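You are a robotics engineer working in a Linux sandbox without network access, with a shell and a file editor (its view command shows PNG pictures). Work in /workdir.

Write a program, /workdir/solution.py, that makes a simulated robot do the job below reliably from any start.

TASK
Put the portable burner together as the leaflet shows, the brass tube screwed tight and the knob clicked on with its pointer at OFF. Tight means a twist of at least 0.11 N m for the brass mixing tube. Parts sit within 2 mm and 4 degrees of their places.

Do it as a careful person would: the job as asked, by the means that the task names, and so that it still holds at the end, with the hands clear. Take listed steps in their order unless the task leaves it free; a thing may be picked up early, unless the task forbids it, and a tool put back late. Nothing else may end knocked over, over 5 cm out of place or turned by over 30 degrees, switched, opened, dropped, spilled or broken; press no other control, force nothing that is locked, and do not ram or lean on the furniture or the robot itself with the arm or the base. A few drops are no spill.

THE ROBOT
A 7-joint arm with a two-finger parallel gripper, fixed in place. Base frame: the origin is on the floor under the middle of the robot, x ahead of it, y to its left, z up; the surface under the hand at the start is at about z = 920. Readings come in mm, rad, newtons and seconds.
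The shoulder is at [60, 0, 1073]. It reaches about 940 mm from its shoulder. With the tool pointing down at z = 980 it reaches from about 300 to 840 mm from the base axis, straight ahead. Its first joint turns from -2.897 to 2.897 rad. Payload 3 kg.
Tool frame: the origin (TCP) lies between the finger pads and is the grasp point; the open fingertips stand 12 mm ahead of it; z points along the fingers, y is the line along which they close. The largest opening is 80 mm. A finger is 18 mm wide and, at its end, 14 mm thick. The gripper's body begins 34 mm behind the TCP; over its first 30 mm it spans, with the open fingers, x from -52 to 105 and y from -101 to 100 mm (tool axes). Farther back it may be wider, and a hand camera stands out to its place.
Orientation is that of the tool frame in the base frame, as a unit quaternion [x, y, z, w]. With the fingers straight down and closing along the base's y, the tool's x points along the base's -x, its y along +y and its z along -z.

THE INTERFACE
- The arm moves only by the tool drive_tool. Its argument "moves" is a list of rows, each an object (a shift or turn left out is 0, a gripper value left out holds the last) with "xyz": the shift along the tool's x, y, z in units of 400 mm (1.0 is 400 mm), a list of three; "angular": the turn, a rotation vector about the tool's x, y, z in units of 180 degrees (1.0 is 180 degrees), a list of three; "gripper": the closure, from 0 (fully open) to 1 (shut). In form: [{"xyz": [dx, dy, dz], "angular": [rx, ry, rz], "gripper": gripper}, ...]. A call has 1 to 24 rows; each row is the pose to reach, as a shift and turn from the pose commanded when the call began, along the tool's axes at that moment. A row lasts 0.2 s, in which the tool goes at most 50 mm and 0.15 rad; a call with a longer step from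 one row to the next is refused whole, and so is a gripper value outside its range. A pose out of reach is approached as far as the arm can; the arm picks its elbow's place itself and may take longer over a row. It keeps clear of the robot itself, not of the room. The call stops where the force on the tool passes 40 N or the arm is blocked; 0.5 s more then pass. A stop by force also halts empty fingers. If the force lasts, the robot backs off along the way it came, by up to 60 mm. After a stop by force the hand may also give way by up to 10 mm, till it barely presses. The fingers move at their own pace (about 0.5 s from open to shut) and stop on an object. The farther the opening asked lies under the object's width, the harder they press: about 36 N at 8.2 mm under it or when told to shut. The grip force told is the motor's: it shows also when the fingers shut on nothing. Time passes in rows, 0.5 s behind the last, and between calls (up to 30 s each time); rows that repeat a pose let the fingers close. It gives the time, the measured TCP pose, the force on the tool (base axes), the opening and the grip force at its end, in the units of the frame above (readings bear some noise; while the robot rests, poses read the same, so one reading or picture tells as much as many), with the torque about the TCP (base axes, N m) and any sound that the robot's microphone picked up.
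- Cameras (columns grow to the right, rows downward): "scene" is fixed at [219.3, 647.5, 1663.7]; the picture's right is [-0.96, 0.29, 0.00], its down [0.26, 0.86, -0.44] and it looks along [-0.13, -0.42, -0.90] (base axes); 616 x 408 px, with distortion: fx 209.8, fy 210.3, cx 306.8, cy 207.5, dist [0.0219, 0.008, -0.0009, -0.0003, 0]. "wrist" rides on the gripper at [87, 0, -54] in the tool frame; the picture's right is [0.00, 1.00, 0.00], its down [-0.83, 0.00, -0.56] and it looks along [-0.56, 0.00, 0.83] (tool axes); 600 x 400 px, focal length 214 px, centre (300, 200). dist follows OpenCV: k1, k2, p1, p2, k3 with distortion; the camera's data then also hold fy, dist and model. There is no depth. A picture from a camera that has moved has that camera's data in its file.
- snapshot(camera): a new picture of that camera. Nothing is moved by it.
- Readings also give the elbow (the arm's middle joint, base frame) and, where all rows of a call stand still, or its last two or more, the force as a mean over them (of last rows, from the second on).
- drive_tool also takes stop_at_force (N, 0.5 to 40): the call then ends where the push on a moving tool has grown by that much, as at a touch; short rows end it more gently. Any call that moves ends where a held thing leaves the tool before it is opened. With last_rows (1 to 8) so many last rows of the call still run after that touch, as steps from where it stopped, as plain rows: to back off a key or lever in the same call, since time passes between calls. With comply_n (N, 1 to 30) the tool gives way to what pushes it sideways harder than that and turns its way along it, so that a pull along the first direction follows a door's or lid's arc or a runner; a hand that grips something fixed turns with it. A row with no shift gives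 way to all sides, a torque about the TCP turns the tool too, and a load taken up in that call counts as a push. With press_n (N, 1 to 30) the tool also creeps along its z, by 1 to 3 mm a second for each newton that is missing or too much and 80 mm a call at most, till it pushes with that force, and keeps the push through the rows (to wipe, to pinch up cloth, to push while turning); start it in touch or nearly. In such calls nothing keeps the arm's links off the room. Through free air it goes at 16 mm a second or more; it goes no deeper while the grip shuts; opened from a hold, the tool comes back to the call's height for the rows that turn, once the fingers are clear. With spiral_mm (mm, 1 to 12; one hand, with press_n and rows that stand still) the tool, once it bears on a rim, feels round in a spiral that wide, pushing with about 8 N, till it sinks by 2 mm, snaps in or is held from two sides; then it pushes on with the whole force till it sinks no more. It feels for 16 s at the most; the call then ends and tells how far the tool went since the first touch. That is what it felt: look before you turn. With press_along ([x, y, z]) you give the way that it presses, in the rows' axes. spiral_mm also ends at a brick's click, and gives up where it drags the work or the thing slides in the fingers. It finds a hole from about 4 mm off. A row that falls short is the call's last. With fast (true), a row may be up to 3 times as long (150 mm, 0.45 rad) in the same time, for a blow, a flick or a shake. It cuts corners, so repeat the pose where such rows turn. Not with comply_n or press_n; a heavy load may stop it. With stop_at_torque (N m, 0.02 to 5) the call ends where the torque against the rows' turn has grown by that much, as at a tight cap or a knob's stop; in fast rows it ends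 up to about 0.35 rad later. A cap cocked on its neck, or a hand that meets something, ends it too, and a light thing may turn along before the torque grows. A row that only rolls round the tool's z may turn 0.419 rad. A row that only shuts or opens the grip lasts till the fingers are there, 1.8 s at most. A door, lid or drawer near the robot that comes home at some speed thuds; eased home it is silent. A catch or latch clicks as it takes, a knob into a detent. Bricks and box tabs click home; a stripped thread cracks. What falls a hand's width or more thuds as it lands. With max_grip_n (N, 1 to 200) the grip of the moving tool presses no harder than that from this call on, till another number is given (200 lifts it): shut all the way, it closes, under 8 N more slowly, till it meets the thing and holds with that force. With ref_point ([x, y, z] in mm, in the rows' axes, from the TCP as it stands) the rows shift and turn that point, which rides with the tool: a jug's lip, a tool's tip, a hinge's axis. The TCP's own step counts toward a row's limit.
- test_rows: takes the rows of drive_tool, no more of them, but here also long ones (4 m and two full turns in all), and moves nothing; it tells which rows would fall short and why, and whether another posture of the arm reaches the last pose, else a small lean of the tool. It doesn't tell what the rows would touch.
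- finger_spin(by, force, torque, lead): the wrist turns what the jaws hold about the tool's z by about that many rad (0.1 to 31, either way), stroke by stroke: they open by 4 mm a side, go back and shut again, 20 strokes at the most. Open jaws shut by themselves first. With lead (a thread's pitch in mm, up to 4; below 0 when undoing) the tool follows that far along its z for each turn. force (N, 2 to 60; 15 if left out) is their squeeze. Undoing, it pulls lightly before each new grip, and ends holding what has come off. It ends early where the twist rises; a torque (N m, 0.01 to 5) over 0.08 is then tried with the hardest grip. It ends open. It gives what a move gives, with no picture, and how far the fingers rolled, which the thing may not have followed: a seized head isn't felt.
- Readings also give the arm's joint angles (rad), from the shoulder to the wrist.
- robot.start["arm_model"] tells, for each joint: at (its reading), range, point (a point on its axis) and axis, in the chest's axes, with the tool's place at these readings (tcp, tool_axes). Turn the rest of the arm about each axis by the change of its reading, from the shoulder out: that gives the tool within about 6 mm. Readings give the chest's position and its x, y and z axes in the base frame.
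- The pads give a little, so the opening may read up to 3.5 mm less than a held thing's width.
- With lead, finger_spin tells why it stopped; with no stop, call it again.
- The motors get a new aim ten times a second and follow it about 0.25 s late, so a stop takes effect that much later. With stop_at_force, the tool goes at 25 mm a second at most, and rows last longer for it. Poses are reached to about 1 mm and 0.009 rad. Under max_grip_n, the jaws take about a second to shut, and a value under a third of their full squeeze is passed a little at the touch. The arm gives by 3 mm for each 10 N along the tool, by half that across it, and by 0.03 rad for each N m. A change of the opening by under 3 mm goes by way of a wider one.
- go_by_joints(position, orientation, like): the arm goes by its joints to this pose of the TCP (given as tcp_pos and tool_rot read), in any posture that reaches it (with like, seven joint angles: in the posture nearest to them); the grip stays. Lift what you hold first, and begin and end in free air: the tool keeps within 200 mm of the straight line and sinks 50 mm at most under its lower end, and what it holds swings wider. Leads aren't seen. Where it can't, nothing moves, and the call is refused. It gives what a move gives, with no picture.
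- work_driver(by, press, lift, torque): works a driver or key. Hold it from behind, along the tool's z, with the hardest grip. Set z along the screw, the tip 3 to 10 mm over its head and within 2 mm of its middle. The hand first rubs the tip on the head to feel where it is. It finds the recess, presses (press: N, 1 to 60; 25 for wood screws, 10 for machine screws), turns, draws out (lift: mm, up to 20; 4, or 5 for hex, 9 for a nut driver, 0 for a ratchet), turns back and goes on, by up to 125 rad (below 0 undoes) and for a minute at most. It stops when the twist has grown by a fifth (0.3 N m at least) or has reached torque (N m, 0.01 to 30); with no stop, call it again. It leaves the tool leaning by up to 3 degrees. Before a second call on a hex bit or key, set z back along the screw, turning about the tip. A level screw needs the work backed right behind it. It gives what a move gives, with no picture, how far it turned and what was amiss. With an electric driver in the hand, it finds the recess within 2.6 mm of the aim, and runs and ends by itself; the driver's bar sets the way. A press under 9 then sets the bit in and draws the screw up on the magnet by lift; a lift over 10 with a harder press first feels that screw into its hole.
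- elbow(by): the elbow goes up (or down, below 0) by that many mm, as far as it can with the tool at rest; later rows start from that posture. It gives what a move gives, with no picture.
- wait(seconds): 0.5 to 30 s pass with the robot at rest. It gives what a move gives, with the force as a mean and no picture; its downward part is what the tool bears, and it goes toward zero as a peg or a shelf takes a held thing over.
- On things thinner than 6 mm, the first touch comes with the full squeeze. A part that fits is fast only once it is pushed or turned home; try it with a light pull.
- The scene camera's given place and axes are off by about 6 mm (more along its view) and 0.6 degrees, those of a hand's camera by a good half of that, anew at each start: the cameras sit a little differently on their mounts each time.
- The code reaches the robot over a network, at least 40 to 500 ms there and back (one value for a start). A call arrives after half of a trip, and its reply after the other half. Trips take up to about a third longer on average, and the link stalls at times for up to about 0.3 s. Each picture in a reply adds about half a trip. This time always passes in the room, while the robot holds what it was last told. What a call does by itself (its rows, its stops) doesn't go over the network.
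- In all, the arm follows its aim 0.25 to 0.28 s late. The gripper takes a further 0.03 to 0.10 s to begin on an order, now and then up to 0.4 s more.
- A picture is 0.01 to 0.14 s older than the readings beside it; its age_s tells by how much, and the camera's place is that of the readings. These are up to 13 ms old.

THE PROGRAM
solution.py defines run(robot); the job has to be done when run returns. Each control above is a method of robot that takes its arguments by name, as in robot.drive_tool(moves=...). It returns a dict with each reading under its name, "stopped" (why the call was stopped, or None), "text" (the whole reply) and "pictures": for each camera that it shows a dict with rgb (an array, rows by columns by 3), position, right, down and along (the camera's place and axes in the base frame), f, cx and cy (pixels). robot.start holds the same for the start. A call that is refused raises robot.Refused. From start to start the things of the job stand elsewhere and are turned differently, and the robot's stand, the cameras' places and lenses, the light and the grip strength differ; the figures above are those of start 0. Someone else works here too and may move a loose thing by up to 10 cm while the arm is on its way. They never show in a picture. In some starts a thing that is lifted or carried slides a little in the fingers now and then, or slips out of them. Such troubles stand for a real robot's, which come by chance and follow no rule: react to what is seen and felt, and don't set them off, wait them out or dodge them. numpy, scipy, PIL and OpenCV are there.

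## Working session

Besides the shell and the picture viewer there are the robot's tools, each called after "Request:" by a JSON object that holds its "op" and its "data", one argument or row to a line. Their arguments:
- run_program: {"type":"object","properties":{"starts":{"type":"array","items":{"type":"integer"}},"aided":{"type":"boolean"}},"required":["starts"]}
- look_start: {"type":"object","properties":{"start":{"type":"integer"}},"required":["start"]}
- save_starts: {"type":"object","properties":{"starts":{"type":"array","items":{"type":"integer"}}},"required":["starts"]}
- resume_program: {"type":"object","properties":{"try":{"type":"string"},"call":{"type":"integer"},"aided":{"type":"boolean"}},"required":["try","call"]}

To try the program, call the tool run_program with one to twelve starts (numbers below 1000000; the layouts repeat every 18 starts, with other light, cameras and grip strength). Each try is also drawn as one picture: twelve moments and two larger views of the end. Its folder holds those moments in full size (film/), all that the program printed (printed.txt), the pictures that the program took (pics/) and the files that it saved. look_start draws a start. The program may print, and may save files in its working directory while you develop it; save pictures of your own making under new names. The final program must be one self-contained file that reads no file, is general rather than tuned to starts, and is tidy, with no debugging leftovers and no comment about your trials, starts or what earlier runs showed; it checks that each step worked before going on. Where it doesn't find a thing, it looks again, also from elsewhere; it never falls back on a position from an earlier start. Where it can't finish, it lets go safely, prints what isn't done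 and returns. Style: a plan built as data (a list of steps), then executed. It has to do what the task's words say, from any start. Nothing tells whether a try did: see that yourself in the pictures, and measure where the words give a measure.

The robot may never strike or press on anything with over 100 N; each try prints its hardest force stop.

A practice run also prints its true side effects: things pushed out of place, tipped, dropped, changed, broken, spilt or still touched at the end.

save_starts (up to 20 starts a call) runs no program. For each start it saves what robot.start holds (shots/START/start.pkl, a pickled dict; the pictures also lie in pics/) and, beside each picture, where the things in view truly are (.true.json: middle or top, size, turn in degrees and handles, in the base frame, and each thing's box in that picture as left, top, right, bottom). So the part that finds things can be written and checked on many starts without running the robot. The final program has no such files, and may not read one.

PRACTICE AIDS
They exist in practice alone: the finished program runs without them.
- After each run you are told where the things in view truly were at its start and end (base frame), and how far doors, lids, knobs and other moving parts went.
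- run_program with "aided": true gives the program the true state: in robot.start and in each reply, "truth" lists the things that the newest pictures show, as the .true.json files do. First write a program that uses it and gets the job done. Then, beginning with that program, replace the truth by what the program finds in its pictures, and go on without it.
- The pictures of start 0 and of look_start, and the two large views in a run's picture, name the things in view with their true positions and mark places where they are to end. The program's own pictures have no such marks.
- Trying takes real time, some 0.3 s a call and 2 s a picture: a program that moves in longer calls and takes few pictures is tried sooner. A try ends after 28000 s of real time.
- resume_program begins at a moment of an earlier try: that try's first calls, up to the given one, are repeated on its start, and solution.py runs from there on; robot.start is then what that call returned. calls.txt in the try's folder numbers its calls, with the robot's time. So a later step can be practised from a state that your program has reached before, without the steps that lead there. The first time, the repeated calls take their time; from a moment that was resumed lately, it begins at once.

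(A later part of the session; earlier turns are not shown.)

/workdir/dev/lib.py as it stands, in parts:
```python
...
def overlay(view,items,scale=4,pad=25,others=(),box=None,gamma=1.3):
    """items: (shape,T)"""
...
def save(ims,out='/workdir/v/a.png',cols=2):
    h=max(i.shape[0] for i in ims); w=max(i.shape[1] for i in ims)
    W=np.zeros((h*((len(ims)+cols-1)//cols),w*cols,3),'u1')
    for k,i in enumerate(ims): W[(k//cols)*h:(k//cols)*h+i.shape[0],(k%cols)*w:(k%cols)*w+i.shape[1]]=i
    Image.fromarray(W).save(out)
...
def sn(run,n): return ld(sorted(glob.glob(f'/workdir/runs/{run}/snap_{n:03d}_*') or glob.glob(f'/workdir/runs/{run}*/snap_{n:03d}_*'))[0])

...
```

Request:
{"op": "run_program", "data": {
  "starts": [18,19,20,22,23,25,26,28],
  "aided": true
}}

```text
start 18: the program ran to its end; ended at 834 s after 401 calls; force stops 0; side effects: none; picture: runs/035_start18/film.png
truly, at the start (base frame, mm): portable burner case middle [542.0, -50.0, 957.0], turned -83.0 degrees; drip ring middle [543.0, 207.0, 928.0], turned -84.0 degrees; large burner crown middle [496.0, 376.0, 932.0], turned 84.0 degrees; cap ring middle [495.0, 557.0, 927.0], turned 71.0 degrees; small burner crown middle [437.0, -436.0, 934.0], turned 0.0 degrees; small burner cap middle [457.0, -278.0, 927.0], turned -173.0 degrees; wok support finger middle [641.0, -287.0, 974.0], turned 91.0 degrees; wok support finger middle [695.0, -286.0, 974.0], turned 91.0 degrees; wok support finger middle [643.0, -398.0, 974.0], turned -89.0 degrees; wok support finger middle [697.0, -397.0, 974.0], turned -89.0 degrees; brass mixing tube middle [566.0, -389.0, 934.0], turned -72.0 degrees; gas knob middle [505.0, -366.0, 931.0], turned -157.0 degrees; finger rest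 middle [669.0, -342.0, 932.0], turned -89.0 degrees
truly, at the end (base frame, mm): portable burner case middle [541.0, -50.0, 957.0], turned -83.0 degrees; drip ring middle [560.0, -48.0, 986.0], turned -119.0 degrees; large burner crown middle [561.0, -48.0, 994.0], turned 40.0 degrees; cap ring middle [561.0, -47.0, 1007.0], turned 10.0 degrees; small burner crown middle [560.0, -48.0, 1012.0], turned 77.0 degrees; small burner cap middle [561.0, -47.0, 1028.0], turned 162.0 degrees; wok support finger middle [511.0, -109.0, 1020.0], turned -128.0 degrees; wok support finger middle [498.0, 2.0, 1020.0], turned 142.0 degrees; wok support finger middle [623.0, -97.0, 1020.0], turned -38.0 degrees; wok support finger middle [610.0, 15.0, 1020.0], turned 51.0 degrees; gas knob middle [443.0, -61.0, 991.0], turned -83.0 degrees; finger rest middle [670.0, -342.0, 932.0], turned -90.0 degrees; portable burner leaflet middle [914.0, -226.0, 1053.0], turned -104.0 degrees
Trying again: it has slipped from the fingers.
Trying again: it has slipped from the fingers.
Trying again: it has slipped from the fingers.
Trying again: it has slipped from the fingers.
The burner is put together.

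start 19: the program ran to its end; ended at 1123 s after 503 calls; force stops 0; side effects: wb knob on the floor; picture: runs/035_start19/film.png
truly, at the start (base frame, mm): portable burner case middle [438.0, 34.0, 957.0], turned -92.0 degrees; drip ring middle [419.0, 263.0, 928.0], turned -80.0 degrees; large burner crown middle [428.0, 440.0, 932.0], turned 70.0 degrees; cap ring middle [432.0, 574.0, 927.0], turned 6.0 degrees; small burner crown middle [446.0, -144.0, 934.0], turned 121.0 degrees; small burner cap middle [351.0, -272.0, 927.0], turned -118.0 degrees; wok support finger middle [511.0, -174.0, 974.0], turned 90.0 degrees; wok support finger middle [565.0, -173.0, 974.0], turned 90.0 degrees; wok support finger middle [511.0, -285.0, 974.0], turned -90.0 degrees; wok support finger middle [565.0, -284.0, 974.0], turned -90.0 degrees; brass mixing tube middle [361.0, -135.0, 934.0], turned 93.0 degrees; gas knob middle [451.0, -230.0, 931.0], turned -62.0 degrees
truly, at the end (base frame, mm): portable burner case middle [438.0, 34.0, 957.0], turned -92.0 degrees; drip ring middle [457.0, 34.0, 986.0], turned -95.0 degrees; large burner crown middle [456.0, 33.0, 994.0], turned 25.0 degrees; cap ring middle [457.0, 34.0, 1007.0], turned -43.0 degrees; small burner crown middle [456.0, 34.0, 1012.0], turned -128.0 degrees; small burner cap middle [457.0, 34.0, 1028.0], turned -48.0 degrees; wok support finger middle [399.0, -21.0, 1020.0], turned -137.0 degrees; wok support finger middle [402.0, 92.0, 1020.0], turned 134.0 degrees; wok support finger middle [511.0, -24.0, 1020.0], turned -47.0 degrees; wok support finger middle [515.0, 88.0, 1020.0], turned 43.0 degrees; gas knob middle [297.0, -60.0, 11.0], turned 34.0 degrees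; middle pan support middle [754.0, 645.0, 951.0], turned -90.0 degrees
Trying again: it has slipped from the fingers.
Trying again: it has slipped from the fingers.
Trying again: it has slipped from the fingers.
Trying again: it has slipped from the fingers.
Trying again: it has slipped from the fingers.
SKIP gas knob the gas knob is not to be seen
The burner is put together.

start 20: the program ran to its end; ended at 781 s after 350 calls; force stops 0; side effects: none; picture: runs/035_start20/film.png
truly, at the start (base frame, mm): portable burner case middle [505.0, 52.0, 957.0], turned -85.0 degrees; drip ring middle [437.0, 278.0, 928.0], turned -88.0 degrees; large burner crown middle [437.0, 434.0, 932.0], turned -76.0 degrees; cap ring middle [429.0, 580.0, 927.0], turned 100.0 degrees; small burner crown middle [745.0, -241.0, 934.0], turned -150.0 degrees; small burner cap middle [376.0, -228.0, 927.0], turned 143.0 degrees; wok support finger middle [556.0, -194.0, 974.0], turned 98.0 degrees; wok support finger middle [610.0, -187.0, 974.0], turned 98.0 degrees; wok support finger middle [571.0, -304.0, 974.0], turned -82.0 degrees; wok support finger middle [625.0, -297.0, 974.0], turned -82.0 degrees; brass mixing tube middle [440.0, -134.0, 934.0], turned -80.0 degrees; gas knob middle [491.0, -243.0, 931.0], turned 166.0 degrees
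truly, at the end (base frame, mm): portable burner case middle [505.0, 52.0, 957.0], turned -85.0 degrees; drip ring middle [524.0, 53.0, 986.0], turned -103.0 degrees; large burner crown middle [524.0, 53.0, 994.0], turned -119.0 degrees; cap ring middle [524.0, 52.0, 1007.0], turned 50.0 degrees; small burner crown middle [524.0, 53.0, 1012.0], turned -81.0 degrees; small burner cap middle [525.0, 53.0, 1028.0], turned -177.0 degrees; wok support finger middle [473.0, -8.0, 1020.0], turned -130.0 degrees; wok support finger middle [463.0, 105.0, 1020.0], turned 139.0 degrees; wok support finger middle [585.0, 3.0, 1020.0], turned -40.0 degrees; wok support finger middle [575.0, 114.0, 1020.0], turned 50.0 degrees; gas knob middle [406.0, 43.0, 991.0], turned -86.0 degrees; finger rest middle [591.0, -245.0, 932.0], turned -82.0 degrees
Trying again: it has slipped from the fingers.
Trying again: it has slipped from the fingers.
Trying again: it has slipped from the fingers.
The burner is put together.

start 22: the program ran to its end; ended at 893 s after 421 calls; force stops 0; side effects: none; picture: runs/035_start22/film.png
truly, at the start (base frame, mm): portable burner case middle [446.0, 456.0, 957.0], turned -45.0 degrees; drip ring middle [295.0, 617.0, 928.0], turned -38.0 degrees; large burner crown middle [110.0, 667.0, 932.0], turned -37.0 degrees; cap ring middle [91.0, 833.0, 927.0], turned -143.0 degrees; small burner crown middle [650.0, 512.0, 934.0], turned -151.0 degrees; small burner cap middle [739.0, 149.0, 927.0], turned -156.0 degrees; wok support finger middle [623.0, 349.0, 974.0], turned 116.0 degrees; wok support finger middle [672.0, 373.0, 974.0], turned 116.0 degrees; wok support finger middle [673.0, 249.0, 974.0], turned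 -64.0 degrees; wok support finger middle [721.0, 273.0, 974.0], turned -64.0 degrees; brass mixing tube middle [524.0, 249.0, 934.0], turned -156.0 degrees; gas knob middle [676.0, 118.0, 931.0], turned 138.0 degrees; finger rest middle [672.0, 311.0, 932.0], turned -64.0 degrees
truly, at the end (base frame, mm): portable burner case middle [445.0, 455.0, 957.0], turned -45.0 degrees; drip ring middle [459.0, 470.0, 986.0], turned -42.0 degrees; large burner crown middle [459.0, 469.0, 994.0], turned -76.0 degrees; cap ring middle [458.0, 469.0, 1007.0], turned 173.0 degrees; small burner crown middle [459.0, 468.0, 1012.0], turned 83.0 degrees; small burner cap middle [460.0, 467.0, 1028.0], turned -35.0 degrees; wok support finger middle [538.0, 469.0, 1020.0], turned 0.0 degrees; wok support finger middle [459.0, 549.0, 1020.0], turned 90.0 degrees; wok support finger middle [379.0, 469.0, 1020.0], turned 180.0 degrees; wok support finger middle [458.0, 389.0, 1020.0], turned -90.0 degrees; gas knob middle [375.0, 385.0, 991.0], turned -45.0 degrees; finger rest middle [672.0, 311.0, 932.0], turned -64.0 degrees
Trying again: it has slipped from the fingers.
Trying again: it is not where it was.
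Trying again: stopped in row 1: the held thing left the tool.
Trying again: stopped in row 12: the held thing left the tool.
Trying again: it has slipped from the fingers.
Trying again: it has slipped from the fingers.
The burner is put together.

start 23: the program ran to its end; ended at 1051 s after 474 calls; force stops 0; side effects: none; picture: runs/035_start23/film.png
truly, at the start (base frame, mm): portable burner case middle [601.0, 0.0, 957.0], turned -90.0 degrees; drip ring middle [547.0, 224.0, 928.0], turned -98.0 degrees; large burner crown middle [560.0, 399.0, 932.0], turned -76.0 degrees; cap ring middle [619.0, 545.0, 927.0], turned 145.0 degrees; small burner crown middle [609.0, -344.0, 934.0], turned -76.0 degrees; small burner cap middle [595.0, -208.0, 927.0], turned -105.0 degrees; wok support finger middle [732.0, -211.0, 974.0], turned 83.0 degrees; wok support finger middle [785.0, -217.0, 974.0], turned 83.0 degrees; wok support finger middle [719.0, -321.0, 974.0], turned -97.0 degrees; wok support finger middle [773.0, -327.0, 974.0], turned -97.0 degrees; brass mixing tube middle [483.0, -180.0, 934.0], turned -135.0 degrees; gas knob middle [662.0, -281.0, 931.0], turned 3.0 degrees
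truly, at the end (base frame, mm): portable burner case middle [601.0, 0.0, 957.0], turned -90.0 degrees; drip ring middle [620.0, 0.0, 986.0], turned -108.0 degrees; large burner crown middle [619.0, 1.0, 994.0], turned -114.0 degrees; cap ring middle [620.0, 1.0, 1007.0], turned 95.0 degrees; small burner crown middle [621.0, 0.0, 1012.0], turned -45.0 degrees; small burner cap middle [621.0, 0.0, 1028.0], turned -148.0 degrees; wok support finger middle [564.0, 56.0, 1020.0], turned 135.0 degrees; wok support finger middle [676.0, -57.0, 1020.0], turned -45.0 degrees; wok support finger middle [564.0, -56.0, 1020.0], turned -136.0 degrees; wok support finger middle [676.0, 56.0, 1020.0], turned 45.0 degrees; gas knob middle [502.0, 0.0, 991.0], turned -90.0 degrees; finger rest middle [752.0, -269.0, 932.0], turned -97.0 degrees
Trying again: it has slipped from the fingers.
Trying again: it has slipped from the fingers.
Trying again: it has slipped from the fingers.
Trying again: it has slipped from the fingers.
The burner is put together.

start 25: the program ran to its end; ended at 2323 s after 926 calls; force stops 0; side effects: none; picture: runs/035_start25/film.png
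truly, at the start (base frame, mm): portable burner case middle [520.0, -4.0, 957.0], turned -88.0 degrees; drip ring middle [457.0, 233.0, 928.0], turned -14.0 degrees; large burner crown middle [400.0, 410.0, 932.0], turned -12.0 degrees; cap ring middle [478.0, 558.0, 927.0], turned -150.0 degrees; small burner crown middle [698.0, -82.0, 934.0], turned 155.0 degrees; small burner cap middle [704.0, -298.0, 927.0], turned -62.0 degrees; wok support finger middle [517.0, -203.0, 974.0], turned 102.0 degrees; wok support finger middle [570.0, -192.0, 974.0], turned 102.0 degrees; wok support finger middle [541.0, -312.0, 974.0], turned -78.0 degrees; wok support finger middle [593.0, -300.0, 974.0], turned -78.0 degrees; brass mixing tube middle [461.0, -187.0, 934.0], turned -100.0 degrees; gas knob middle [448.0, -277.0, 931.0], turned 123.0 degrees
truly, at the end (base frame, mm): portable burner case middle [520.0, -4.0, 957.0], turned -88.0 degrees; drip ring middle [540.0, -3.0, 986.0], turned -59.0 degrees; large burner crown middle [539.0, -3.0, 994.0], turned -63.0 degrees; cap ring middle [538.0, -3.0, 1007.0], turned 156.0 degrees; small burner crown middle [540.0, -3.0, 992.0], turned -160.0 degrees; small burner cap middle [540.0, -4.0, 1007.0], turned -17.0 degrees; wok support finger middle [594.0, 55.0, 1020.0], turned 47.0 degrees; wok support finger middle [597.0, -57.0, 1020.0], turned -44.0 degrees; wok support finger middle [482.0, 52.0, 1020.0], turned 137.0 degrees; wok support finger middle [484.0, -61.0, 1020.0], turned -133.0 degrees; brass mixing tube middle [483.0, -136.0, 934.0], turned -107.0 degrees; gas knob middle [421.0, -6.0, 991.0], turned -88.0 degrees; finger rest middle [555.0, -251.0, 932.0], turned -78.0 degrees; portable burner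 leaflet middle [854.0, -201.0, 1053.0], turned -89.0 degrees
Trying again: it has slipped from the fingers.
Trying again: there is no room for the hand.
Trying again: there is no room for the hand.
Trying again: there is no room for the hand.
Trying again: there is no room for the hand.
Trying again: there is no room for the hand.
Trying again: there is no room for the hand.
Trying again: there is no room for the hand.
Trying again: there is no room for the hand.
Trying again: there is no room for the hand.
Trying again: there is no room for the hand.
Trying again: there is no room for the hand.
SKIP brass mixing tube too many attempts have failed
Trying again: stopped in row 6: the held thing left the tool.
Trying again: it has slipped from the fingers.
Trying again: it has slipped from the fingers.
Trying again: a part doesn't sit right.
Trying again: it is not where it was.
Trying again: the fingers didn't close on it.
Trying again: it is not where it was.
Trying again: it is not where it was.
Trying again: it is not where it was.
Trying again: it is not where it was.
Trying again: the fingers didn't close on it.
Trying again: it is not where it was.
Trying again: it is not where it was.
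Trying again: it is not where it was.
SKIP small burner cap too many attempts have failed
Trying again: it has slipped from the fingers.
Trying again: it has slipped from the fingers.
The burner is put together.

start 26: the program ran to its end; ended at 1486 s after 631 calls; force stops 0; side effects: none; picture: runs/035_start26/film.png
truly, at the start (base frame, mm): portable burner case middle [574.0, 56.0, 957.0], turned -94.0 degrees; drip ring middle [495.0, 278.0, 928.0], turned -90.0 degrees; large burner crown middle [550.0, 438.0, 932.0], turned 10.0 degrees; cap ring middle [465.0, 570.0, 927.0], turned 92.0 degrees; small burner crown middle [692.0, -121.0, 934.0], turned 99.0 degrees; small burner cap middle [472.0, -338.0, 927.0], turned 88.0 degrees; wok support finger middle [575.0, -169.0, 974.0], turned 92.0 degrees; wok support finger middle [629.0, -167.0, 974.0], turned 92.0 degrees; wok support finger middle [579.0, -280.0, 974.0], turned -88.0 degrees; wok support finger middle [633.0, -278.0, 974.0], turned -88.0 degrees; brass mixing tube middle [514.0, -168.0, 934.0], turned -115.0 degrees; gas knob middle [425.0, -242.0, 931.0], turned -79.0 degrees
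truly, at the end (base frame, mm): portable burner case middle [574.0, 56.0, 957.0], turned -94.0 degrees; drip ring middle [593.0, 54.0, 986.0], turned -115.0 degrees; large burner crown middle [593.0, 56.0, 994.0], turned -3.0 degrees; cap ring middle [593.0, 55.0, 1007.0], turned 39.0 degrees; small burner crown middle [593.0, 55.0, 1012.0], turned -20.0 degrees; small burner cap middle [592.0, 55.0, 1028.0], turned 145.0 degrees; wok support finger middle [573.0, -104.0, 973.0], turned -88.0 degrees; wok support finger middle [540.0, 115.0, 1020.0], turned 131.0 degrees; wok support finger middle [645.0, -4.0, 1020.0], turned -49.0 degrees; wok support finger middle [652.0, 107.0, 1020.0], turned 41.0 degrees; gas knob middle [475.0, 63.0, 991.0], turned -94.0 degrees; finger rest middle [604.0, -224.0, 932.0], turned -88.0 degrees; portable burner leaflet middle [905.0, -147.0, 1053.0], turned -99.0 degrees
Trying again: it has slipped from the fingers.
Trying again: it had to be drawn out of a tight spot.
Trying again: stopped in row 12: the held thing left the tool.
Trying again: it has slipped from the fingers.
Trying again: it has slipped from the fingers.
Trying again: stopped in row 5: the held thing left the tool.
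Trying again: it has slipped from the fingers.
SKIP wok support finger the wok support finger is not to be seen
Trying again: it has slipped from the fingers.
The burner is put together.

start 28: the program ran to its end; ended at 2015 s after 835 calls; force stops 0; side effects: none; picture: runs/035_start28/film.png
truly, at the start (base frame, mm): portable burner case middle [435.0, 386.0, 957.0], turned -45.0 degrees; drip ring middle [199.0, 468.0, 928.0], turned -46.0 degrees; large burner crown middle [100.0, 627.0, 932.0], turned 157.0 degrees; cap ring middle [-8.0, 748.0, 927.0], turned 44.0 degrees; small burner crown middle [562.0, 86.0, 934.0], turned 90.0 degrees; small burner cap middle [688.0, 60.0, 927.0], turned 122.0 degrees; wok support finger middle [630.0, 302.0, 974.0], turned 106.0 degrees; wok support finger middle [682.0, 317.0, 974.0], turned 106.0 degrees; wok support finger middle [661.0, 196.0, 974.0], turned -74.0 degrees; wok support finger middle [712.0, 211.0, 974.0], turned -74.0 degrees; brass mixing tube middle [574.0, 173.0, 934.0], turned 26.0 degrees; gas knob middle [619.0, 48.0, 931.0], turned 134.0 degrees
truly, at the end (base frame, mm): portable burner case middle [435.0, 386.0, 957.0], turned -45.0 degrees; drip ring middle [448.0, 399.0, 986.0], turned -61.0 degrees; large burner crown middle [448.0, 399.0, 994.0], turned 116.0 degrees; cap ring middle [448.0, 400.0, 1007.0], turned 0.0 degrees; small burner crown middle [448.0, 399.0, 1012.0], turned -13.0 degrees; small burner cap middle [448.0, 399.0, 1028.0], turned -155.0 degrees; wok support finger middle [528.0, 400.0, 1020.0], turned 0.0 degrees; wok support finger middle [448.0, 480.0, 1020.0], turned 91.0 degrees; wok support finger middle [369.0,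 399.0, 1020.0], turned -180.0 degrees; wok support finger middle [449.0, 321.0, 1020.0], turned -90.0 degrees; gas knob middle [366.0, 316.0, 991.0], turned -44.0 degrees; finger rest middle [671.0, 256.0, 932.0], turned -74.0 degrees; portable burner leaflet middle [771.0, 467.0, 1053.0], turned -47.0 degrees
Trying again: it has slipped from the fingers.
Trying again: it had to be drawn out of a tight spot.
Trying again: it has slipped from the fingers.
Trying again: it has slipped from the fingers.
Trying again: the fingers didn't close on it.
Trying again: it had to be drawn out of a tight spot.
Trying again: it doesn't go into its place.
Trying again: it has slipped from the fingers.
Trying again: it has slipped from the fingers.
The burner is put together.
```

```bash
cd /workdir; for s in 25 26 28; do echo "#### $s"; grep -E "=====|DROP|DRAG|SETBACK|FALLEN.*True|EXAMINE|grasp cost|MOVED|SKIP|STUCK" runs/035_start$s/log.txt | cut -c1-190 | uniq | awk '/=====/{h=$0; next} {if(h){print h; h=""} print}' | head -${N:-62}; done
```

```text
#### 25
===== brass mixing tube
    grasp cost 35.9 lean 25 wrist 72 width 21.4  cpu 35
DROP brass mixing tube [ 488.6 -115.4 1065.1]
SETBACK ('it has slipped from the fingers',)
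===== brass mixing tube
    EXAMINE brass mixing tube known True mid [ 482.7 -136.1  934. ] axis [ 0.  0. 10.] yaw -90 [([483.0, -136.0, 934.0], 0, -107.0)]
SETBACK ('there is no room for the hand',)
===== brass mixing tube
SETBACK ('there is no room for the hand',)
===== brass mixing tube
SETBACK ('there is no room for the hand',)
===== brass mixing tube
SETBACK ('there is no room for the hand',)
===== brass mixing tube
SETBACK ('there is no room for the hand',)
===== brass mixing tube
SETBACK ('there is no room for the hand',)
===== brass mixing tube
SETBACK ('there is no room for the hand',)
===== brass mixing tube
SETBACK ('there is no room for the hand',)
===== brass mixing tube
SETBACK ('there is no room for the hand',)
===== brass mixing tube
SETBACK ('there is no room for the hand',)
===== brass mixing tube
SETBACK ('there is no room for the hand',)
STUCK ('too many attempts have failed',)
SKIP brass mixing tube too many attempts have failed
===== drip ring
    grasp cost 14.0 lean 0 wrist 39 width 2  cpu 271
===== large burner crown
    grasp cost 14.0 lean 0 wrist 39 width 20.4  cpu 274
===== cap ring
    grasp cost 9.0 lean 0 wrist 41 width 21.2  cpu 277
===== small burner crown
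    grasp cost 10.7 lean 10 wrist 19 width 33.6  cpu 280
SETBACK ('stopped in row 6: the held thing left the tool',)
===== small burner crown
    MOVED small burner crown [699.0, -82.0, 934.0] -> [723.0, -34.0, 934.0] yaw 152.0 153.0 tilt 0
    EXAMINE small burner crown known True mid [699.1 -81.3 934. ] axis [-0.  0. 10.] yaw -83 [([723.0, -34.0, 934.0], 0, 153.0)]
    EXAMINE small burner crown known True mid [723.7 -33.4 934. ] axis [ 0.  0. 10.] yaw -84 [([723.0, -34.0, 934.0], 0, 153.0)]
    grasp cost 14.2 lean 5 wrist 4 width 33.6  cpu 293
DROP small burner crown [ 712.9  -30.2 1064.9]
SETBACK ('it has slipped from the fingers',)
===== small burner crown
    EXAMINE small burner crown known True mid [724. -32. 934.] axis [ 0.  0. 10.] yaw -80 [([724.0, -32.0, 934.0], 0, 153.0)]
    grasp cost 14.2 lean 5 wrist 2 width 33.6  cpu 300
    MOVED small burner crown [539.0, -2.0, 1052.0] -> [540.0, -3.0, 992.0] yaw -161.0 -160.0 tilt 0
===== small burner cap
    grasp cost 10.0 lean 5 wrist 2 width 36.7  cpu 304
DROP small burner cap [ 705.4 -297.5  972.4]
SETBACK ('it has slipped from the fingers',)
===== small burner cap
    EXAMINE small burner cap known True mid [ 704.4 -296.7  927.5] axis [ 0.  0. 10.] yaw -92 [([704.0, -297.0, 927.0], 0, -61.0)]
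    grasp cost 9.8 lean 0 wrist -3 width 36.7  cpu 310
    MOVED small burner cap [538.0, -4.0, 1066.0] -> [540.0, -4.0, 1007.0] yaw -17.0 -17.0 tilt 0
SETBACK ("a part doesn't sit right",)
===== small burner cap
    EXAMINE small burner cap known False mid [606.1 170.8 927.5] axis [ 0.  0. 10.] yaw -73 [([540.0, -4.0, 1007.0], 0, -17.0)]
    EXAMINE small burner cap known True mid [605.9 172.5 985.5] axis [ 0.  0. 10.] yaw -90 [([540.0, -4.0, 1007.0], 0, -17.0)]
    grasp cost 11.9 lean 5 wrist -3 width 36.7  cpu 354
#### 26
===== brass mixing tube
    grasp cost 24.2 lean 10 wrist 42 width 21.4  cpu 34
DROP brass mixing tube [ 513.4 -168.6 1053.9]
SETBACK ('it has slipped from the fingers',)
===== brass mixing tube
    FALLEN brass mixing tube True tilts 1 [ 521.3 -194.   933.2] r[72.5 84.9 88.1] TRUE-me [ 11.7   5.  -17.2] yaw -178 tilt 90 cpu 55
    EXAMINE brass mixing tube known True mid [ 534.4 -189.4  931. ] axis [9.5 3.2 0. ] yaw 18 [([533.0, -189.0, 931.0], 90, -69.0)]
DRAGGED brass mixing tube [-38.  -12.6  -0. ] lean 29.99999999999997
SETBACK ('it had to be drawn out of a tight spot',)
===== brass mixing tube
    MOVED brass mixing tube [533.0, -189.0, 931.0] -> [501.0, -199.0, 931.0] yaw -69.0 -69.0 tilt 90
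    FALLEN brass mixing tube True tilts 1 [ 514.7 -194.4  931.2] r[ 90.3 -42.2 -68.2] TRUE-me [-13.7  -4.6 -16.2] yaw 0 tilt 90 cpu 88
    EXAMINE brass mixing tube known True mid [ 501.4 -198.6  931. ] axis [9.4 3.4 0. ] yaw 20 [([501.0, -199.0, 931.0], 90, -69.0)]
    grasp cost 107.9 lean 10 wrist 44 width 21.4 stop cpu 107
    MOVED brass mixing tube [474.0, 136.0, 1029.0] -> [479.0, 134.0, 989.0] yaw -33.0 -34.0 tilt 90
    EXAMINE brass mixing tube known True mid [479.8 134.3 989. ] axis [5.8 8.2 0. ] yaw 55 [([479.0, 134.0, 989.0], 90, -34.0)]
    grasp cost 87.9 lean 40 wrist 37 width 21.4 stop cpu 125
    MOVED brass mixing tube [465.0, -12.0, 1031.0] -> [465.0, -11.0, 992.0] yaw 50.0 50.0 tilt 0
    EXAMINE brass mixing tube known True mid [465.2 -10.6 992. ] axis [ 0.  0. 10.] yaw -90 [([465.0, -11.0, 992.0], 0, 50.0)]
    grasp cost 23.8 lean 0 wrist 42 width 21.4  cpu 131
    MOVED brass mixing tube [593.0, 55.0, 1036.0] -> [593.0, 55.0, 996.0] yaw 57.0 63.0 tilt 0
===== drip ring
    grasp cost 14.6 lean 0 wrist 43 width 2  cpu 133
===== large burner crown
    grasp cost 14.0 lean 0 wrist 42 width 20.4  cpu 137
SETBACK ('stopped in row 12: the held thing left the tool',)
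===== large burner crown
    MOVED large burner crown [550.0, 438.0, 932.0] -> [576.0, 251.0, 932.0] yaw 10.0 -12.0 tilt 0
    grasp cost 14.3 lean 5 wrist 13 width 20.4  cpu 141
===== cap ring
    grasp cost 9.0 lean 0 wrist 39 width 21.2  cpu 143
===== small burner crown
    grasp cost 12.5 lean 15 wrist -13 width 33.6  cpu 147
DROP small burner crown [ 694.1 -123.5 1065. ]
SETBACK ('it has slipped from the fingers',)
===== small burner crown
    EXAMINE small burner crown known True mid [ 682.4 -144.9  934. ] axis [ 0.  0. 10.] yaw -82 [([682.0, -145.0, 934.0], 0, 98.0)]
    grasp cost 15.3 lean 20 wrist 176 width 33.6  cpu 155
    MOVED small burner crown [593.0, 55.0, 1052.0] -> [593.0, 54.0, 1012.0] yaw -19.0 -20.0 tilt 0
===== small burner cap
    grasp cost 8.9 lean 0 wrist -69 width 36.7  cpu 157
DROP small burner cap [ 471.8 -340.  1026.4]
SETBACK ('it has slipped from the fingers',)
===== small burner cap
    EXAMINE small burner cap known True mid [ 515.8 -373.   927.5] axis [ -0.  -0. -10.] yaw -90 [([515.0, -373.0, 927.0], 180, -18.0)]
    grasp cost 106.2 lean 15 wrist -61 width 36.7 stop cpu 183
    MOVED small burner cap [475.0, 139.0, 1025.0] -> [476.0, 138.0, 985.0] yaw 109.0 109.0 tilt 180
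    EXAMINE small burner cap known True mid [476.3 138.2 985.5] axis [  0.  -0. -10.] yaw -90 [([476.0, 138.0, 985.0], 180, 109.0)]
    grasp cost 72.0 lean 54 wrist -59 width 36.7 stop cpu 207
    MOVED small burner cap [551.0, 440.0, 979.0] -> [537.0, 459.0, 927.0] yaw -173.0 154.0 tilt 0
    EXAMINE small burner cap known False mid [550.8 439.8 938.4] axis [ 4.8 -8.4  2.6] yaw -240 [([537.0, 459.0, 927.0], 0, 154.0)]
    EXAMINE small burner cap known True mid [537.6 459.2 927.5] axis [ 0.  0. 10.] yaw -85 [([537.0, 459.0, 927.0], 0, 154.0)]
    grasp cost 8.0 lean 0 wrist 41 width 36.7  cpu 214
SETBACK ('stopped in row 5: the held thing left the tool',)
===== small burner cap
    MOVED small burner cap [537.0, 459.0, 927.0] -> [570.0, 459.0, 927.0] yaw 154.0 153.0 tilt 0
    EXAMINE small burner cap known True mid [570.3 459.5 927.5] axis [ 0.  0. 10.] yaw -90 [([570.0, 459.0, 927.0], 0, 153.0)]
    grasp cost 8.2 lean 0 wrist -12 width 36.7  cpu 219
    MOVED small burner cap [594.0, 55.0, 1066.0] -> [592.0, 55.0, 1028.0] yaw 145.0 145.0 tilt 0
===== wok support finger
    grasp cost 9.9 lean 0 wrist -72 width 8  cpu 221
DROP wok support finger [ 574.6 -148.8 1065. ]
#### 28
===== brass mixing tube
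    grasp cost 21.5 lean 0 wrist 27 width 21.4  cpu 25
DROP brass mixing tube [ 448.5  399.5 1045.6]
SETBACK ('it has slipped from the fingers',)
===== brass mixing tube
    FALLEN brass mixing tube True tilts 1 [ 461.9  369.7 1001.8] r[  29.4 -139.3  -83.9] TRUE-me [ -4.9  10.3 -27.8] yaw -152 tilt 58 cpu 39
    EXAMINE brass mixing tube known True mid [456.2 380.9 995.3] axis [ 3.9 -8.   4.6] yaw -245 [([457.0, 380.0, 994.0], 58, 53.0)]
DRAGGED brass mixing tube [  53.2 -107.6    0. ] lean 0.0
SETBACK ('it had to be drawn out of a tight spot',)
===== brass mixing tube
    MOVED brass mixing tube [457.0, 380.0, 994.0] -> [475.0, 358.0, 994.0] yaw 53.0 1.0 tilt 128
    FALLEN brass mixing tube True tilts 16 [ 470.3  367.4 1003.4] r[119.3  48.1   4.5] TRUE-me [  4.7  -9.4 -29.4] yaw -36 tilt 128 cpu 101
    EXAMINE brass mixing tube known True mid [475.2 357.7 994.6] axis [ 3.2 -7.1 -6.2] yaw -54 [([475.0, 358.0, 994.0], 128, 1.0)]
    grasp cost 116.3 lean 39 wrist 74 width 21.4 stop cpu 122
    MOVED brass mixing tube [574.0, 173.0, 971.0] -> [574.0, 172.0, 931.0] yaw -90.0 -90.0 tilt 90
    EXAMINE brass mixing tube known True mid [574.1 172.  931. ] axis [-10.   -0.2   0. ] yaw -179 [([574.0, 172.0, 931.0], 90, -90.0)]
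    grasp cost 84.8 lean 40 wrist 162 width 21.4 stop cpu 143
    MOVED brass mixing tube [415.0, 258.0, 1031.0] -> [415.0, 259.0, 992.0] yaw -141.0 -141.0 tilt 0
    EXAMINE brass mixing tube known True mid [415.1 258.8 992. ] axis [ 0.  0. 10.] yaw -88 [([415.0, 259.0, 992.0], 0, -141.0)]
    grasp cost 23.8 lean 0 wrist 41 width 21.4  cpu 149
    MOVED brass mixing tube [448.0, 400.0, 1036.0] -> [449.0, 400.0, 996.0] yaw -133.0 -134.0 tilt 0
===== drip ring
    grasp cost 14.6 lean 0 wrist 40 width 2  cpu 152
===== large burner crown
    grasp cost 14.0 lean 0 wrist 41 width 20.4  cpu 156
===== cap ring
    grasp cost 9.0 lean 0 wrist 38 width 21.2  cpu 159
===== small burner crown
    grasp cost 8.1 lean 0 wrist 1 width 33.6  cpu 163
DROP small burner crown [ 562.    85.6 1033.8]
SETBACK ('it has slipped from the fingers',)
===== small burner crown
    EXAMINE small burner crown known True mid [595.6  92.8 937. ] axis [ 9.7  2.2 -0. ] yaw -167 [([596.0, 93.0, 937.0], 90, 102.0)]
    grasp cost 67.6 lean 5 wrist 93 width 28 stop cpu 195
    MOVED small burner crown [414.0, 258.0, 1036.0] -> [421.0, 259.0, 995.0] yaw 15.0 15.0 tilt 90
    EXAMINE small burner crown known True mid [420.5 259.1 995. ] axis [ 2.6 -9.6  0. ] yaw -75 [([421.0, 259.0, 995.0], 90, 15.0)]
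    grasp cost 50.7 lean 50 wrist 70 width 33.6 stop cpu 219
    MOVED small burner crown [99.0, 627.0, 976.0] -> [99.0, 627.0, 934.0] yaw 2.0 2.0 tilt 0
    EXAMINE small burner crown known True mid [ 98.7 627.2 934. ] axis [ 0.  0. 10.] yaw -95 [([99.0, 627.0, 934.0], 0, 2.0)]
    grasp cost 8.0 lean 0 wrist 39 width 33.6  cpu 227
    MOVED small burner crown [450.0, 400.0, 1053.0] -> [448.0, 400.0, 1012.0] yaw -17.0 -17.0 tilt 0
===== small burner cap
    grasp cost 9.0 lean 0 wrist -30 width 36.7  cpu 229
DROP small burner cap [ 478.2  357.1 1076.5]
SETBACK ('it has slipped from the fingers',)
===== small burner cap
    FALLEN small burner cap True tilts 16 [546.4 377.4 986.9] r[20.2  8.3  2.1] TRUE-me [ -2.4  -3.4 -16.9] yaw 83 tilt 90 cpu 257
    EXAMINE small burner cap known True mid [546.7 375.4 993.9] axis [ 1.7 -3.3  9.3] yaw -82 [([544.0, 374.0, 997.0], 90, 87.0)]
    FALLEN small burner cap True tilts 16 [546.9 377.8 987.6] r[23.3  3.5  1.4] TRUE-me [ -2.9  -3.8 -17.6] yaw 85 tilt 90 cpu 343
    EXAMINE small burner cap known True mid [546.2 375.  994.4] axis [ 1.3 -3.8  9.2] yaw -78 [([544.0, 374.0, 997.0], 90, 87.0)]
    grasp cost 13.5 lean 14 wrist 106 width 36.7  cpu 348
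SETBACK ("the fingers didn't close on it",)
===== small burner cap
    FALLEN small burner cap True tilts 1 [542.8 375.1 984.9] r[ 3.2 16.8 -3.2] TRUE-me [  1.2  -2.1 -14.9] yaw 106 tilt 90 cpu 400
    EXAMINE small burner cap known True mid [544.9 375.4 985.5] axis [ -0.  -0. -10.] yaw -90 [([544.0, 373.0, 997.0], 90, 103.0)]
DRAGGED small burner cap [ -0. -60.   0.] lean 0.0
SETBACK ('it had to be drawn out of a tight spot',)
===== small burner cap
    FALLEN small burner cap True tilts 16 [548.3 376.2 986.5] r[ 9.9 -2.   2.7] TRUE-me [ -4.3  -3.2 -16.5] yaw 100 tilt 90 cpu 483
    EXAMINE small burner cap known True mid [549.  375.4 993.8] axis [-0.2 -1.7  9.8] yaw -86 [([544.0, 373.0, 997.0], 90, 103.0)]
    grasp cost 14.8 lean 9 wrist -18 width 36.7  cpu 487
SETBACK ("it doesn't go into its place",)
```

```bash
cd /workdir; export OMP_NUM_THREADS=1 OPENBLAS_NUM_THREADS=1; grep -n -A22 "DROP wok" runs/035_start26/log.txt | cut -c1-170; grep -E "gain wok|FALLEN wok" runs/035_start26/log.txt | head -20 | cut -c1-150; ls runs/035_start25/snap* | head -20
```

```text
655:DROP wok support finger [ 574.6 -148.8 1065. ]
656-447 1084.1 drive_ travel<bring_over n7  p=[ 575.5 -149.4 1065.1] F=[0.  0.1 0.1] gap=13.7 q3=-0.2 
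657-448 1085.4 drive_ travel<bring_over n3  p=[ 574.5 -148.8 1064.9] F=[-0.4 -1.   0.3] gap=0.2 q3=-0.2 
658-449 1090.0 drive_ travel<bring_over n19  p=[ 517.   -10.6 1088. ] F=[ 0.6 -0.2 -0.3] gap=0.2 q3=-0.2 
659-450 look bring_over<touch_down
660-SETBACK ('it has slipped from the fingers',)
661-===== wok support finger
662-451 1093.2 drive_ travel<look_at n8  p=[ 495.    40.5 1149.1] F=[ 0.3  0.  -0.1] gap=0.2 q3=-0.0 
663-452 look look_at<find
664-453 1096.0 drive_ travel<look_at n6  p=[ 534.4  -61.3 1150.1] F=[0.1 0.  0. ] gap=0.2 q3=-0.1 
665-454 look look_at<find
666-455 1100.2 drive_ travel<look_at n13  p=[ 495.3   39.1 1150.5] F=[-0.3  0.3  0.1] gap=0.2 q3=-0.1 
667-456 look look_at<find
668-457 1103.0 drive_ travel<look_at n6  p=[ 536.5  -59.6 1149.9] F=[-0.3 -1.2  0.3] gap=0.2 q3=-0.2 
669-458 look look_at<find
670-459 1108.4 drive_ travel<look_at n19  p=[ 494.7   39.8 1149.3] F=[ 0.8 -0.5 -0.9] gap=0.2 q3=0.1 
671-460 look look_at<find
672-461 1111.2 drive_ travel<look_at n6  p=[ 537.2  -61.  1149.8] F=[-0.2 -0.1  0.8] gap=0.2 q3=0.0 
673-462 look look_at<find
674-    FALLEN wok support finger False tilts 1  cpu 243
675-    gain wok support finger -5 of 7 (0.82) at [669.7 122.6 977.9] tilt 1
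676-    FALLEN wok support finger False tilts 1  cpu 263
677-    FALLEN wok support finger False tilts 16  cpu 376
    FALLEN wok support finger False tilts 1  cpu 243
    gain wok support finger -5 of 7 (0.82) at [669.7 122.6 977.9] tilt 1
    FALLEN wok support finger False tilts 1  cpu 263
    FALLEN wok support finger False tilts 16  cpu 376
    gain wok support finger -5 of 7 (0.82) at [669.7 122.6 977.9] tilt 1
    FALLEN wok support finger False tilts 16  cpu 502
    FALLEN wok support finger False tilts 1  cpu 531
    gain wok support finger -10 of 11 (0.87) at [676.9 129.8 988. ] tilt 51
    FALLEN wok support finger False tilts 1  cpu 549
    FALLEN wok support finger False tilts 1  cpu 564
    FALLEN wok support finger False tilts 1  cpu 580
    FALLEN wok support finger False tilts 1  cpu 595
    FALLEN wok support finger False tilts 1  cpu 610
    FALLEN wok support finger False tilts 1  cpu 623
    gain wok support finger 23 of 23 (0.93) at [646.2 830.  981.2] tilt 90
    gain wok support finger 43 of 43 (1.00) at [713.5 894.6 983.2] tilt 94
    gain wok support finger 40 of 40 (0.74) at [651.5 807.  936.6] tilt 60
    gain wok support finger 34 of 34 (0.90) at [713.2 883.  983.6] tilt 91
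    gain wok support finger 27 of 27 (0.71) at [655.6 908.4 929.5] tilt 47
    gain wok support finger 39 of 39 (0.95) at [712.5 879.  982.5] tilt 90
runs/035_start25/snap_001_sight_case-survey.pkl
runs/035_start25/snap_003_calibrate-survey.pkl
runs/035_start25/snap_005_calibrate-survey.pkl
runs/035_start25/snap_007_calibrate-survey.pkl
runs/035_start25/snap_009_calibrate-survey.pkl
runs/035_start25/snap_011_survey-persist.pkl
runs/035_start25/snap_013_survey-persist.pkl
runs/035_start25/snap_015_survey-persist.pkl
runs/035_start25/snap_017_approach-pick_up.pkl
runs/035_start25/snap_019_pick_up-fit_part.pkl
runs/035_start25/snap_030_bring_over-touch_down.pkl
runs/035_start25/snap_032_look_at-find.pkl
runs/035_start25/snap_034_look_at-find.pkl
runs/035_start25/snap_036_look_at-find.pkl
runs/035_start25/snap_038_look_at-find.pkl
runs/035_start25/snap_040_look_at-find.pkl
runs/035_start25/snap_042_look_at-find.pkl
runs/035_start25/snap_044_look_at-find.pkl
runs/035_start25/snap_046_look_at-find.pkl
runs/035_start25/snap_049_look_at-confirm.pkl
```

```bash
cd /workdir; export OMP_NUM_THREADS=1 OPENBLAS_NUM_THREADS=1; cat > /tmp/t.py <<'E'
exec(open('/workdir/dev/lib.py').read())
ims=[]
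for n in (454,458,462):
    d=sn('035_start26',n); ims.append(overlay(d['view'],[],1.2,box=(0,0,600,400)))
print([t for t in d['truth'] if 'wok' in t['name']])
d=sn('035_start25',49); ims.append(overlay(d['view'],[],1.2,box=(0,0,600,400)))
save(ims)
E
python3 /tmp/t.py
```

```text
[{'name': 'wok support finger', 'centre': [574.0, -104.0, 973.0], 'size': [71.0, 8.0, 84.0], 'yaw': -89.0, 'tilt': 123, 'foot_top_z': [920.0, 1025.0]}, {'name': 'wok support finger', 'centre': [629.0, -167.0, 974.0], 'size': [71.0, 8.0, 84.0], 'yaw': 92.0, 'tilt': 0, 'foot_top_z': [932.0, 1016.0]}, {'name': 'wok support finger', 'centre': [579.0, -280.0, 974.0], 'size': [71.0, 8.0, 84.0], 'yaw': -88.0, 'tilt': 0, 'foot_top_z': [932.0, 1016.0]}, {'name': 'wok support finger', 'centre': [633.0, -278.0, 974.0], 'size': [71.0, 8.0, 84.0], 'yaw': -88.0, 'tilt': 0, 'foot_top_z': [932.0, 1016.0]}]
```

View /workdir/v/a.png

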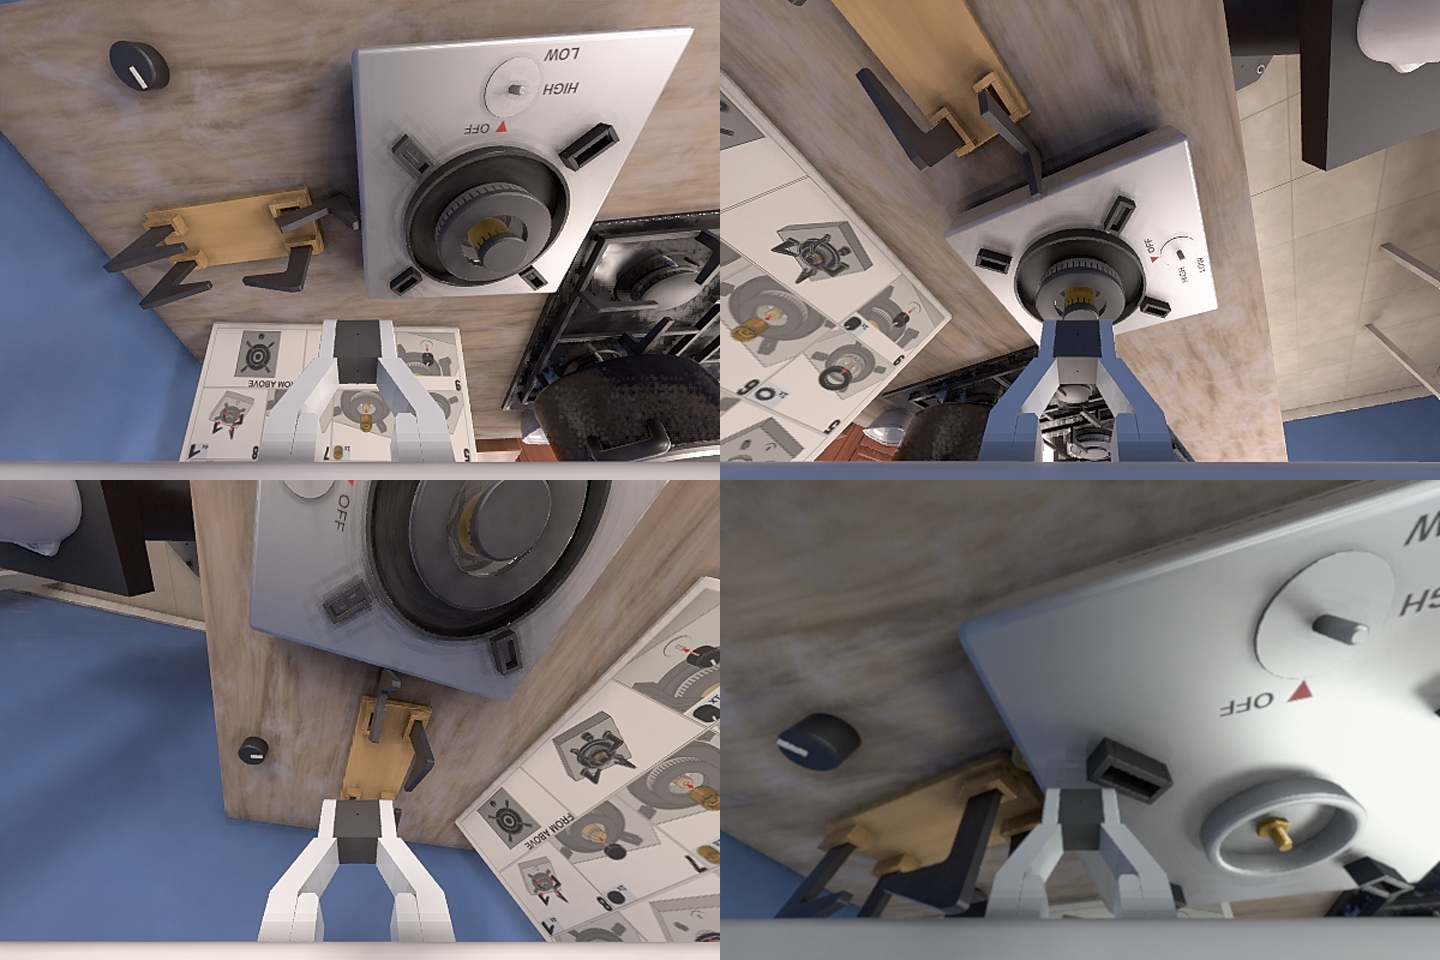

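```bash
cd /workdir; cat dev/drops.py | head -40; for r in 018 020 022 024 028 030 032 033; do python3 dev/drops.py $r; done 2>&1 | cut -c1-150; ls runs | sed 's/_.*//' | uniq -c | tr '\n' ' '
```

```text
import glob,re,sys
for f in sorted(glob.glob(f'/workdir/runs/{sys.argv[1]}*/log.txt')):
    L=open(f).read().split('\n'); part=None; lifts=0
    for i,l in enumerate(L):
        if l.startswith('====='): part=l[6:]
        if 'draw_up<pick_up' in l: lifts+=1
        if l.startswith('SETBACK') and ('left the tool' in l or 'slipped' in l):
            p=[re.search(r'p=\[(.*?)\]',x).group(1).split() for x in L[max(i-8,0):i] if ' p=[' in x][-1]
            rest=L[i+1:]; end=next((k for k,x in enumerate(rest) if 'draw_up' in x or 'STUCK' in x),len(rest)); rest=rest[:end+1]
            mv=[x for x in rest if 'MOVED '+part in x]; fl=[x for x in rest if 'FALLEN' in x]; sb=sum('SETBACK' in x for x in rest)
            print(f[14:-8],f'lift{lifts}',part[-12:],[round(float(a)) for a in p],re.sub(r'.*-> ','',mv[0]).replace('.0','') if mv else '-',f'fallen{len(fl)} setbacks{sb}','STUCK' if 'STUCK' in rest[-1] else '')
018_start41 lift0 burner crown [588, 54, 1064] [593, 188, 932] yaw -76 -93 tilt 0 fallen0 setbacks1 
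018_start50 lift0 cap ring [396, 586, 1040] [448, 439, 927] yaw 5 -8 tilt 0 fallen0 setbacks2 
018_start50 lift0 cap ring [422, 273, 1046] [448, 439, 927] yaw 5 -8 tilt 0 fallen0 setbacks1 
018_start51 lift0 cap ring [356, 437, 1053] [267, 549, 927] yaw -94 -122 tilt 0 fallen0 setbacks5 
018_start51 lift0 burner crown [450, 425, 1092] [560, 460, 934] yaw -23 -7 tilt 0 fallen0 setbacks4 
020_start41 lift4 cap ring [581, 543, 1039] [592, 535, 927] yaw 145 154 tilt 0 fallen0 setbacks0 
020_start50 lift11 pport finger [529, 100, 1091] - fallen3 setbacks0 
020_start50 lift18 pport finger [386, 410, 967] - fallen1 setbacks0 
020_start59 lift4 cap ring [580, 542, 959] - fallen0 setbacks0 
020_start62 lift6 l burner cap [472, -336, 1042] - fallen0 setbacks0 
020_start64 lift3 burner crown [321, 450, 1067] [211, 554, 932] yaw 157 143 tilt 0 fallen0 setbacks0 
020_start8 lift2 drip ring [422, 297, 1065] [403, 303, 928] yaw -90 -91 tilt 0 fallen0 setbacks0 
020_start8 lift5 cap ring [617, 28, 1053] [591, 59, 1013] yaw 92 38 tilt 0 fallen3 setbacks7 STUCK
022_start0 lift6 cap ring [580, -78, 1037] - fallen1 setbacks1 STUCK
022_start21 lift7 LAY 1 [647, 314, 1014] - fallen1 setbacks0 
022_start3 lift13 LAY 3 [14, 698, 1003] - fallen1 setbacks0 
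022_start4 lift4 cap ring [274, 606, 1052] [181, 746, 927] yaw -143 -152 tilt 0 fallen0 setbacks0 
022_start4 lift10 LAY 2 [160, 615, 1138] - fallen1 setbacks0 
022_start4 lift13 ARM HOLD [83, 662, 1040] - fallen1 setbacks0 
022_start4 lift17 gas knob [176, 589, 1111] [184, 609, 931] yaw 138 -35 tilt 0 fallen0 setbacks0 
022_start6 lift6 l burner cap [637, -20, 1072] [711, -165, 927] yaw 153 146 tilt 0 fallen0 setbacks0 
022_start6 lift8 LAY 1 [579, -65, 1090] - fallen2 setbacks0 
022_start9 lift13 LAY 3 [587, 125, 1117] - fallen11 setbacks0 
024_start3 lift5 burner crown [635, 165, 1065] [688, 149, 937] yaw -116 -95 tilt 90 fallen0 setbacks1 
024_start3 lift6 burner crown [448, 341, 1072] [523, 262, 936] yaw 75 -46 tilt 90 fallen0 setbacks5 STUCK
024_start41 lift8 pport finger [733, -192, 1140] - fallen18 setbacks0 STUCK
024_start50 lift8 pport finger [578, -200, 1140] - fallen1 setbacks0 
024_start59 lift6 l burner cap [594, -208, 1042] - fallen0 setbacks0 
024_start62 lift5 burner crown [696, -122, 1065] [691, -110, 934] yaw 99 104 tilt 0 fallen0 setbacks0 
024_start63 lift3 burner crown [554, 240, 1066] [569, 396, 932] yaw -98 -102 tilt 0 fallen0 setbacks0 
024_start7 lift11 gas knob [438, -178, 1116] [452, -244, 931] yaw 123 110 tilt 0 fallen0 setbacks0 
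024_start8 lift4 cap ring [574, 225, 1055] [539, 258, 927] yaw 92 39 tilt 0 fallen0 setbacks0 
024_start8 lift5 cap ring [546, 161, 1051] [563, 214, 951] yaw 39 40 tilt 38 fallen1 setbacks0 
028_start4 lift1  mixing tube [522, 250, 963] - fallen0 setbacks0 
028_start4 lift7 l burner cap [477, 448, 1076] [533, 339, 927] yaw -156 -59 tilt 0 fallen0 setbacks7 STUCK
028_start41 lift4 cap ring [592, 169, 1055] [625, 326, 927] yaw 145 124 tilt 0 fallen0 setbacks0 
028_start41 lift6 burner crown [608, -344, 1065] - fallen0 setbacks0 
028_start41 lift13 gas knob [530, -52, 1116] [642, -173, 931] yaw 3 150 tilt 180 fallen1 setbacks0 
028_start41 lift18 gas knob [550, 353, 1114] [536, 184, 931] yaw -178 -77 tilt 180 fallen1 setbacks0 
028_start74 lift5 burner crown [745, -243, 1065] [778, -289, 937] yaw -150 -110 tilt 90 fallen0 setbacks0 
028_start74 lift7 burner crown [413, 79, 1039] [323, 179, 937] yaw 0 2 tilt 90 fallen0 setbacks0 
028_start77 lift5 burner crown [609, -344, 1065] [624, -357, 934] yaw -76 -72 tilt 0 fallen0 setbacks0 
028_start77 lift7 l burner cap [595, -208, 1040] [586, -202, 927] yaw -105 -103 tilt 0 fallen0 setbacks0 
028_start8 lift6 l burner cap [472, -339, 1040] [424, -310, 927] yaw 88 10 tilt 180 fallen0 setbacks0 
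028_start8 lift7 l burner cap [492, 442, 1064] [537, 280, 927] yaw 14 35 tilt 180 fallen0 setbacks0 
028_start8 lift8 l burner cap [594, 60, 1064] [610, 77, 1029] yaw 33 37 tilt 152 fallen0 setbacks4 STUCK
030_start41 lift2 drip ring [477, 250, 1065] - fallen0 setbacks0 
030_start8 lift5 burner crown [695, -122, 1066] [716, -121, 934] yaw 99 105 tilt 0 fallen0 setbacks0 
030_start80 lift2 drip ring [422, 289, 1064] [416, 292, 928] yaw -90 -87 tilt 0 fallen0 setbacks1 
030_start80 lift7 l burner cap [471, -338, 1041] [533, -374, 927] yaw 88 38 tilt 180 fallen0 setbacks0 
030_start84 lift1  mixing tube [571, 246, 1040] [526, 164, 931] yaw -91 153 tilt 90 fallen1 setbacks0 
030_start86 lift4 cap ring [394, 586, 958] - fallen0 setbacks0 
030_start86 lift5 cap ring [421, 274, 1050] [447, 438, 927] yaw 6 -5 tilt 0 fallen0 setbacks0 
030_start86 lift6 cap ring [441, 42, 1058] [465, 178, 927] yaw -5 -30 tilt 0 fallen0 setbacks0 
032_start100 lift7 pport finger [718, 192, 1115] - fallen1 setbacks0 
032_start101 lift3 burner crown [489, 66, 1067] [521, 60, 1005] yaw 4 -37 tilt 7 fallen1 setbacks0 
032_start101 lift10 pport finger [680, -177, 1115] - fallen1 setbacks0 
032_start117 lift2 drip ring [465, 279, 1065] [523, 261, 928] yaw -87 -93 tilt 0 fallen0 setbacks0 
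032_start117 lift5 cap ring [538, 291, 1052] [549, 456, 927] yaw -16 -31 tilt 0 fallen0 setbacks0 
033_start4 lift4 cap ring [61, 809, 1039] [40, 800, 927] yaw -143 -148 tilt 0 fallen0 setbacks0 
033_start50 lift2 drip ring [438, 251, 958] - fallen0 setbacks0 
033_start50 lift4 burner crown [421, 428, 1065] [428, 410, 932] yaw -105 -92 tilt 0 fallen0 setbacks0 
033_start50 lift8 l burner cap [444, -174, 1040] [495, -194, 927] yaw 110 19 tilt 180 fallen0 setbacks7 STUCK
033_start59 lift5 burner crown [609, -343, 1064] [630, -389, 937] yaw -76 -156 tilt 90 fallen0 setbacks7 STUCK
033_start6 lift1  mixing tube [457, -121, 1040] [394, -45, 931] yaw 131 43 tilt 90 fallen18 setbacks0 STUCK
      1 002       1 003       1 004       1 005       1 006       1 007       1 008       1 009       1 010       1 011       1 012       9 013       9 014       1 015       3 016       6 017      12 018      12 019      12 020       1 021      12 022       4 023      12 024       8 025       6 026       5 027      12 028       6 029      12 030      12 031      12 032      12 033       2 034       8 035 
```

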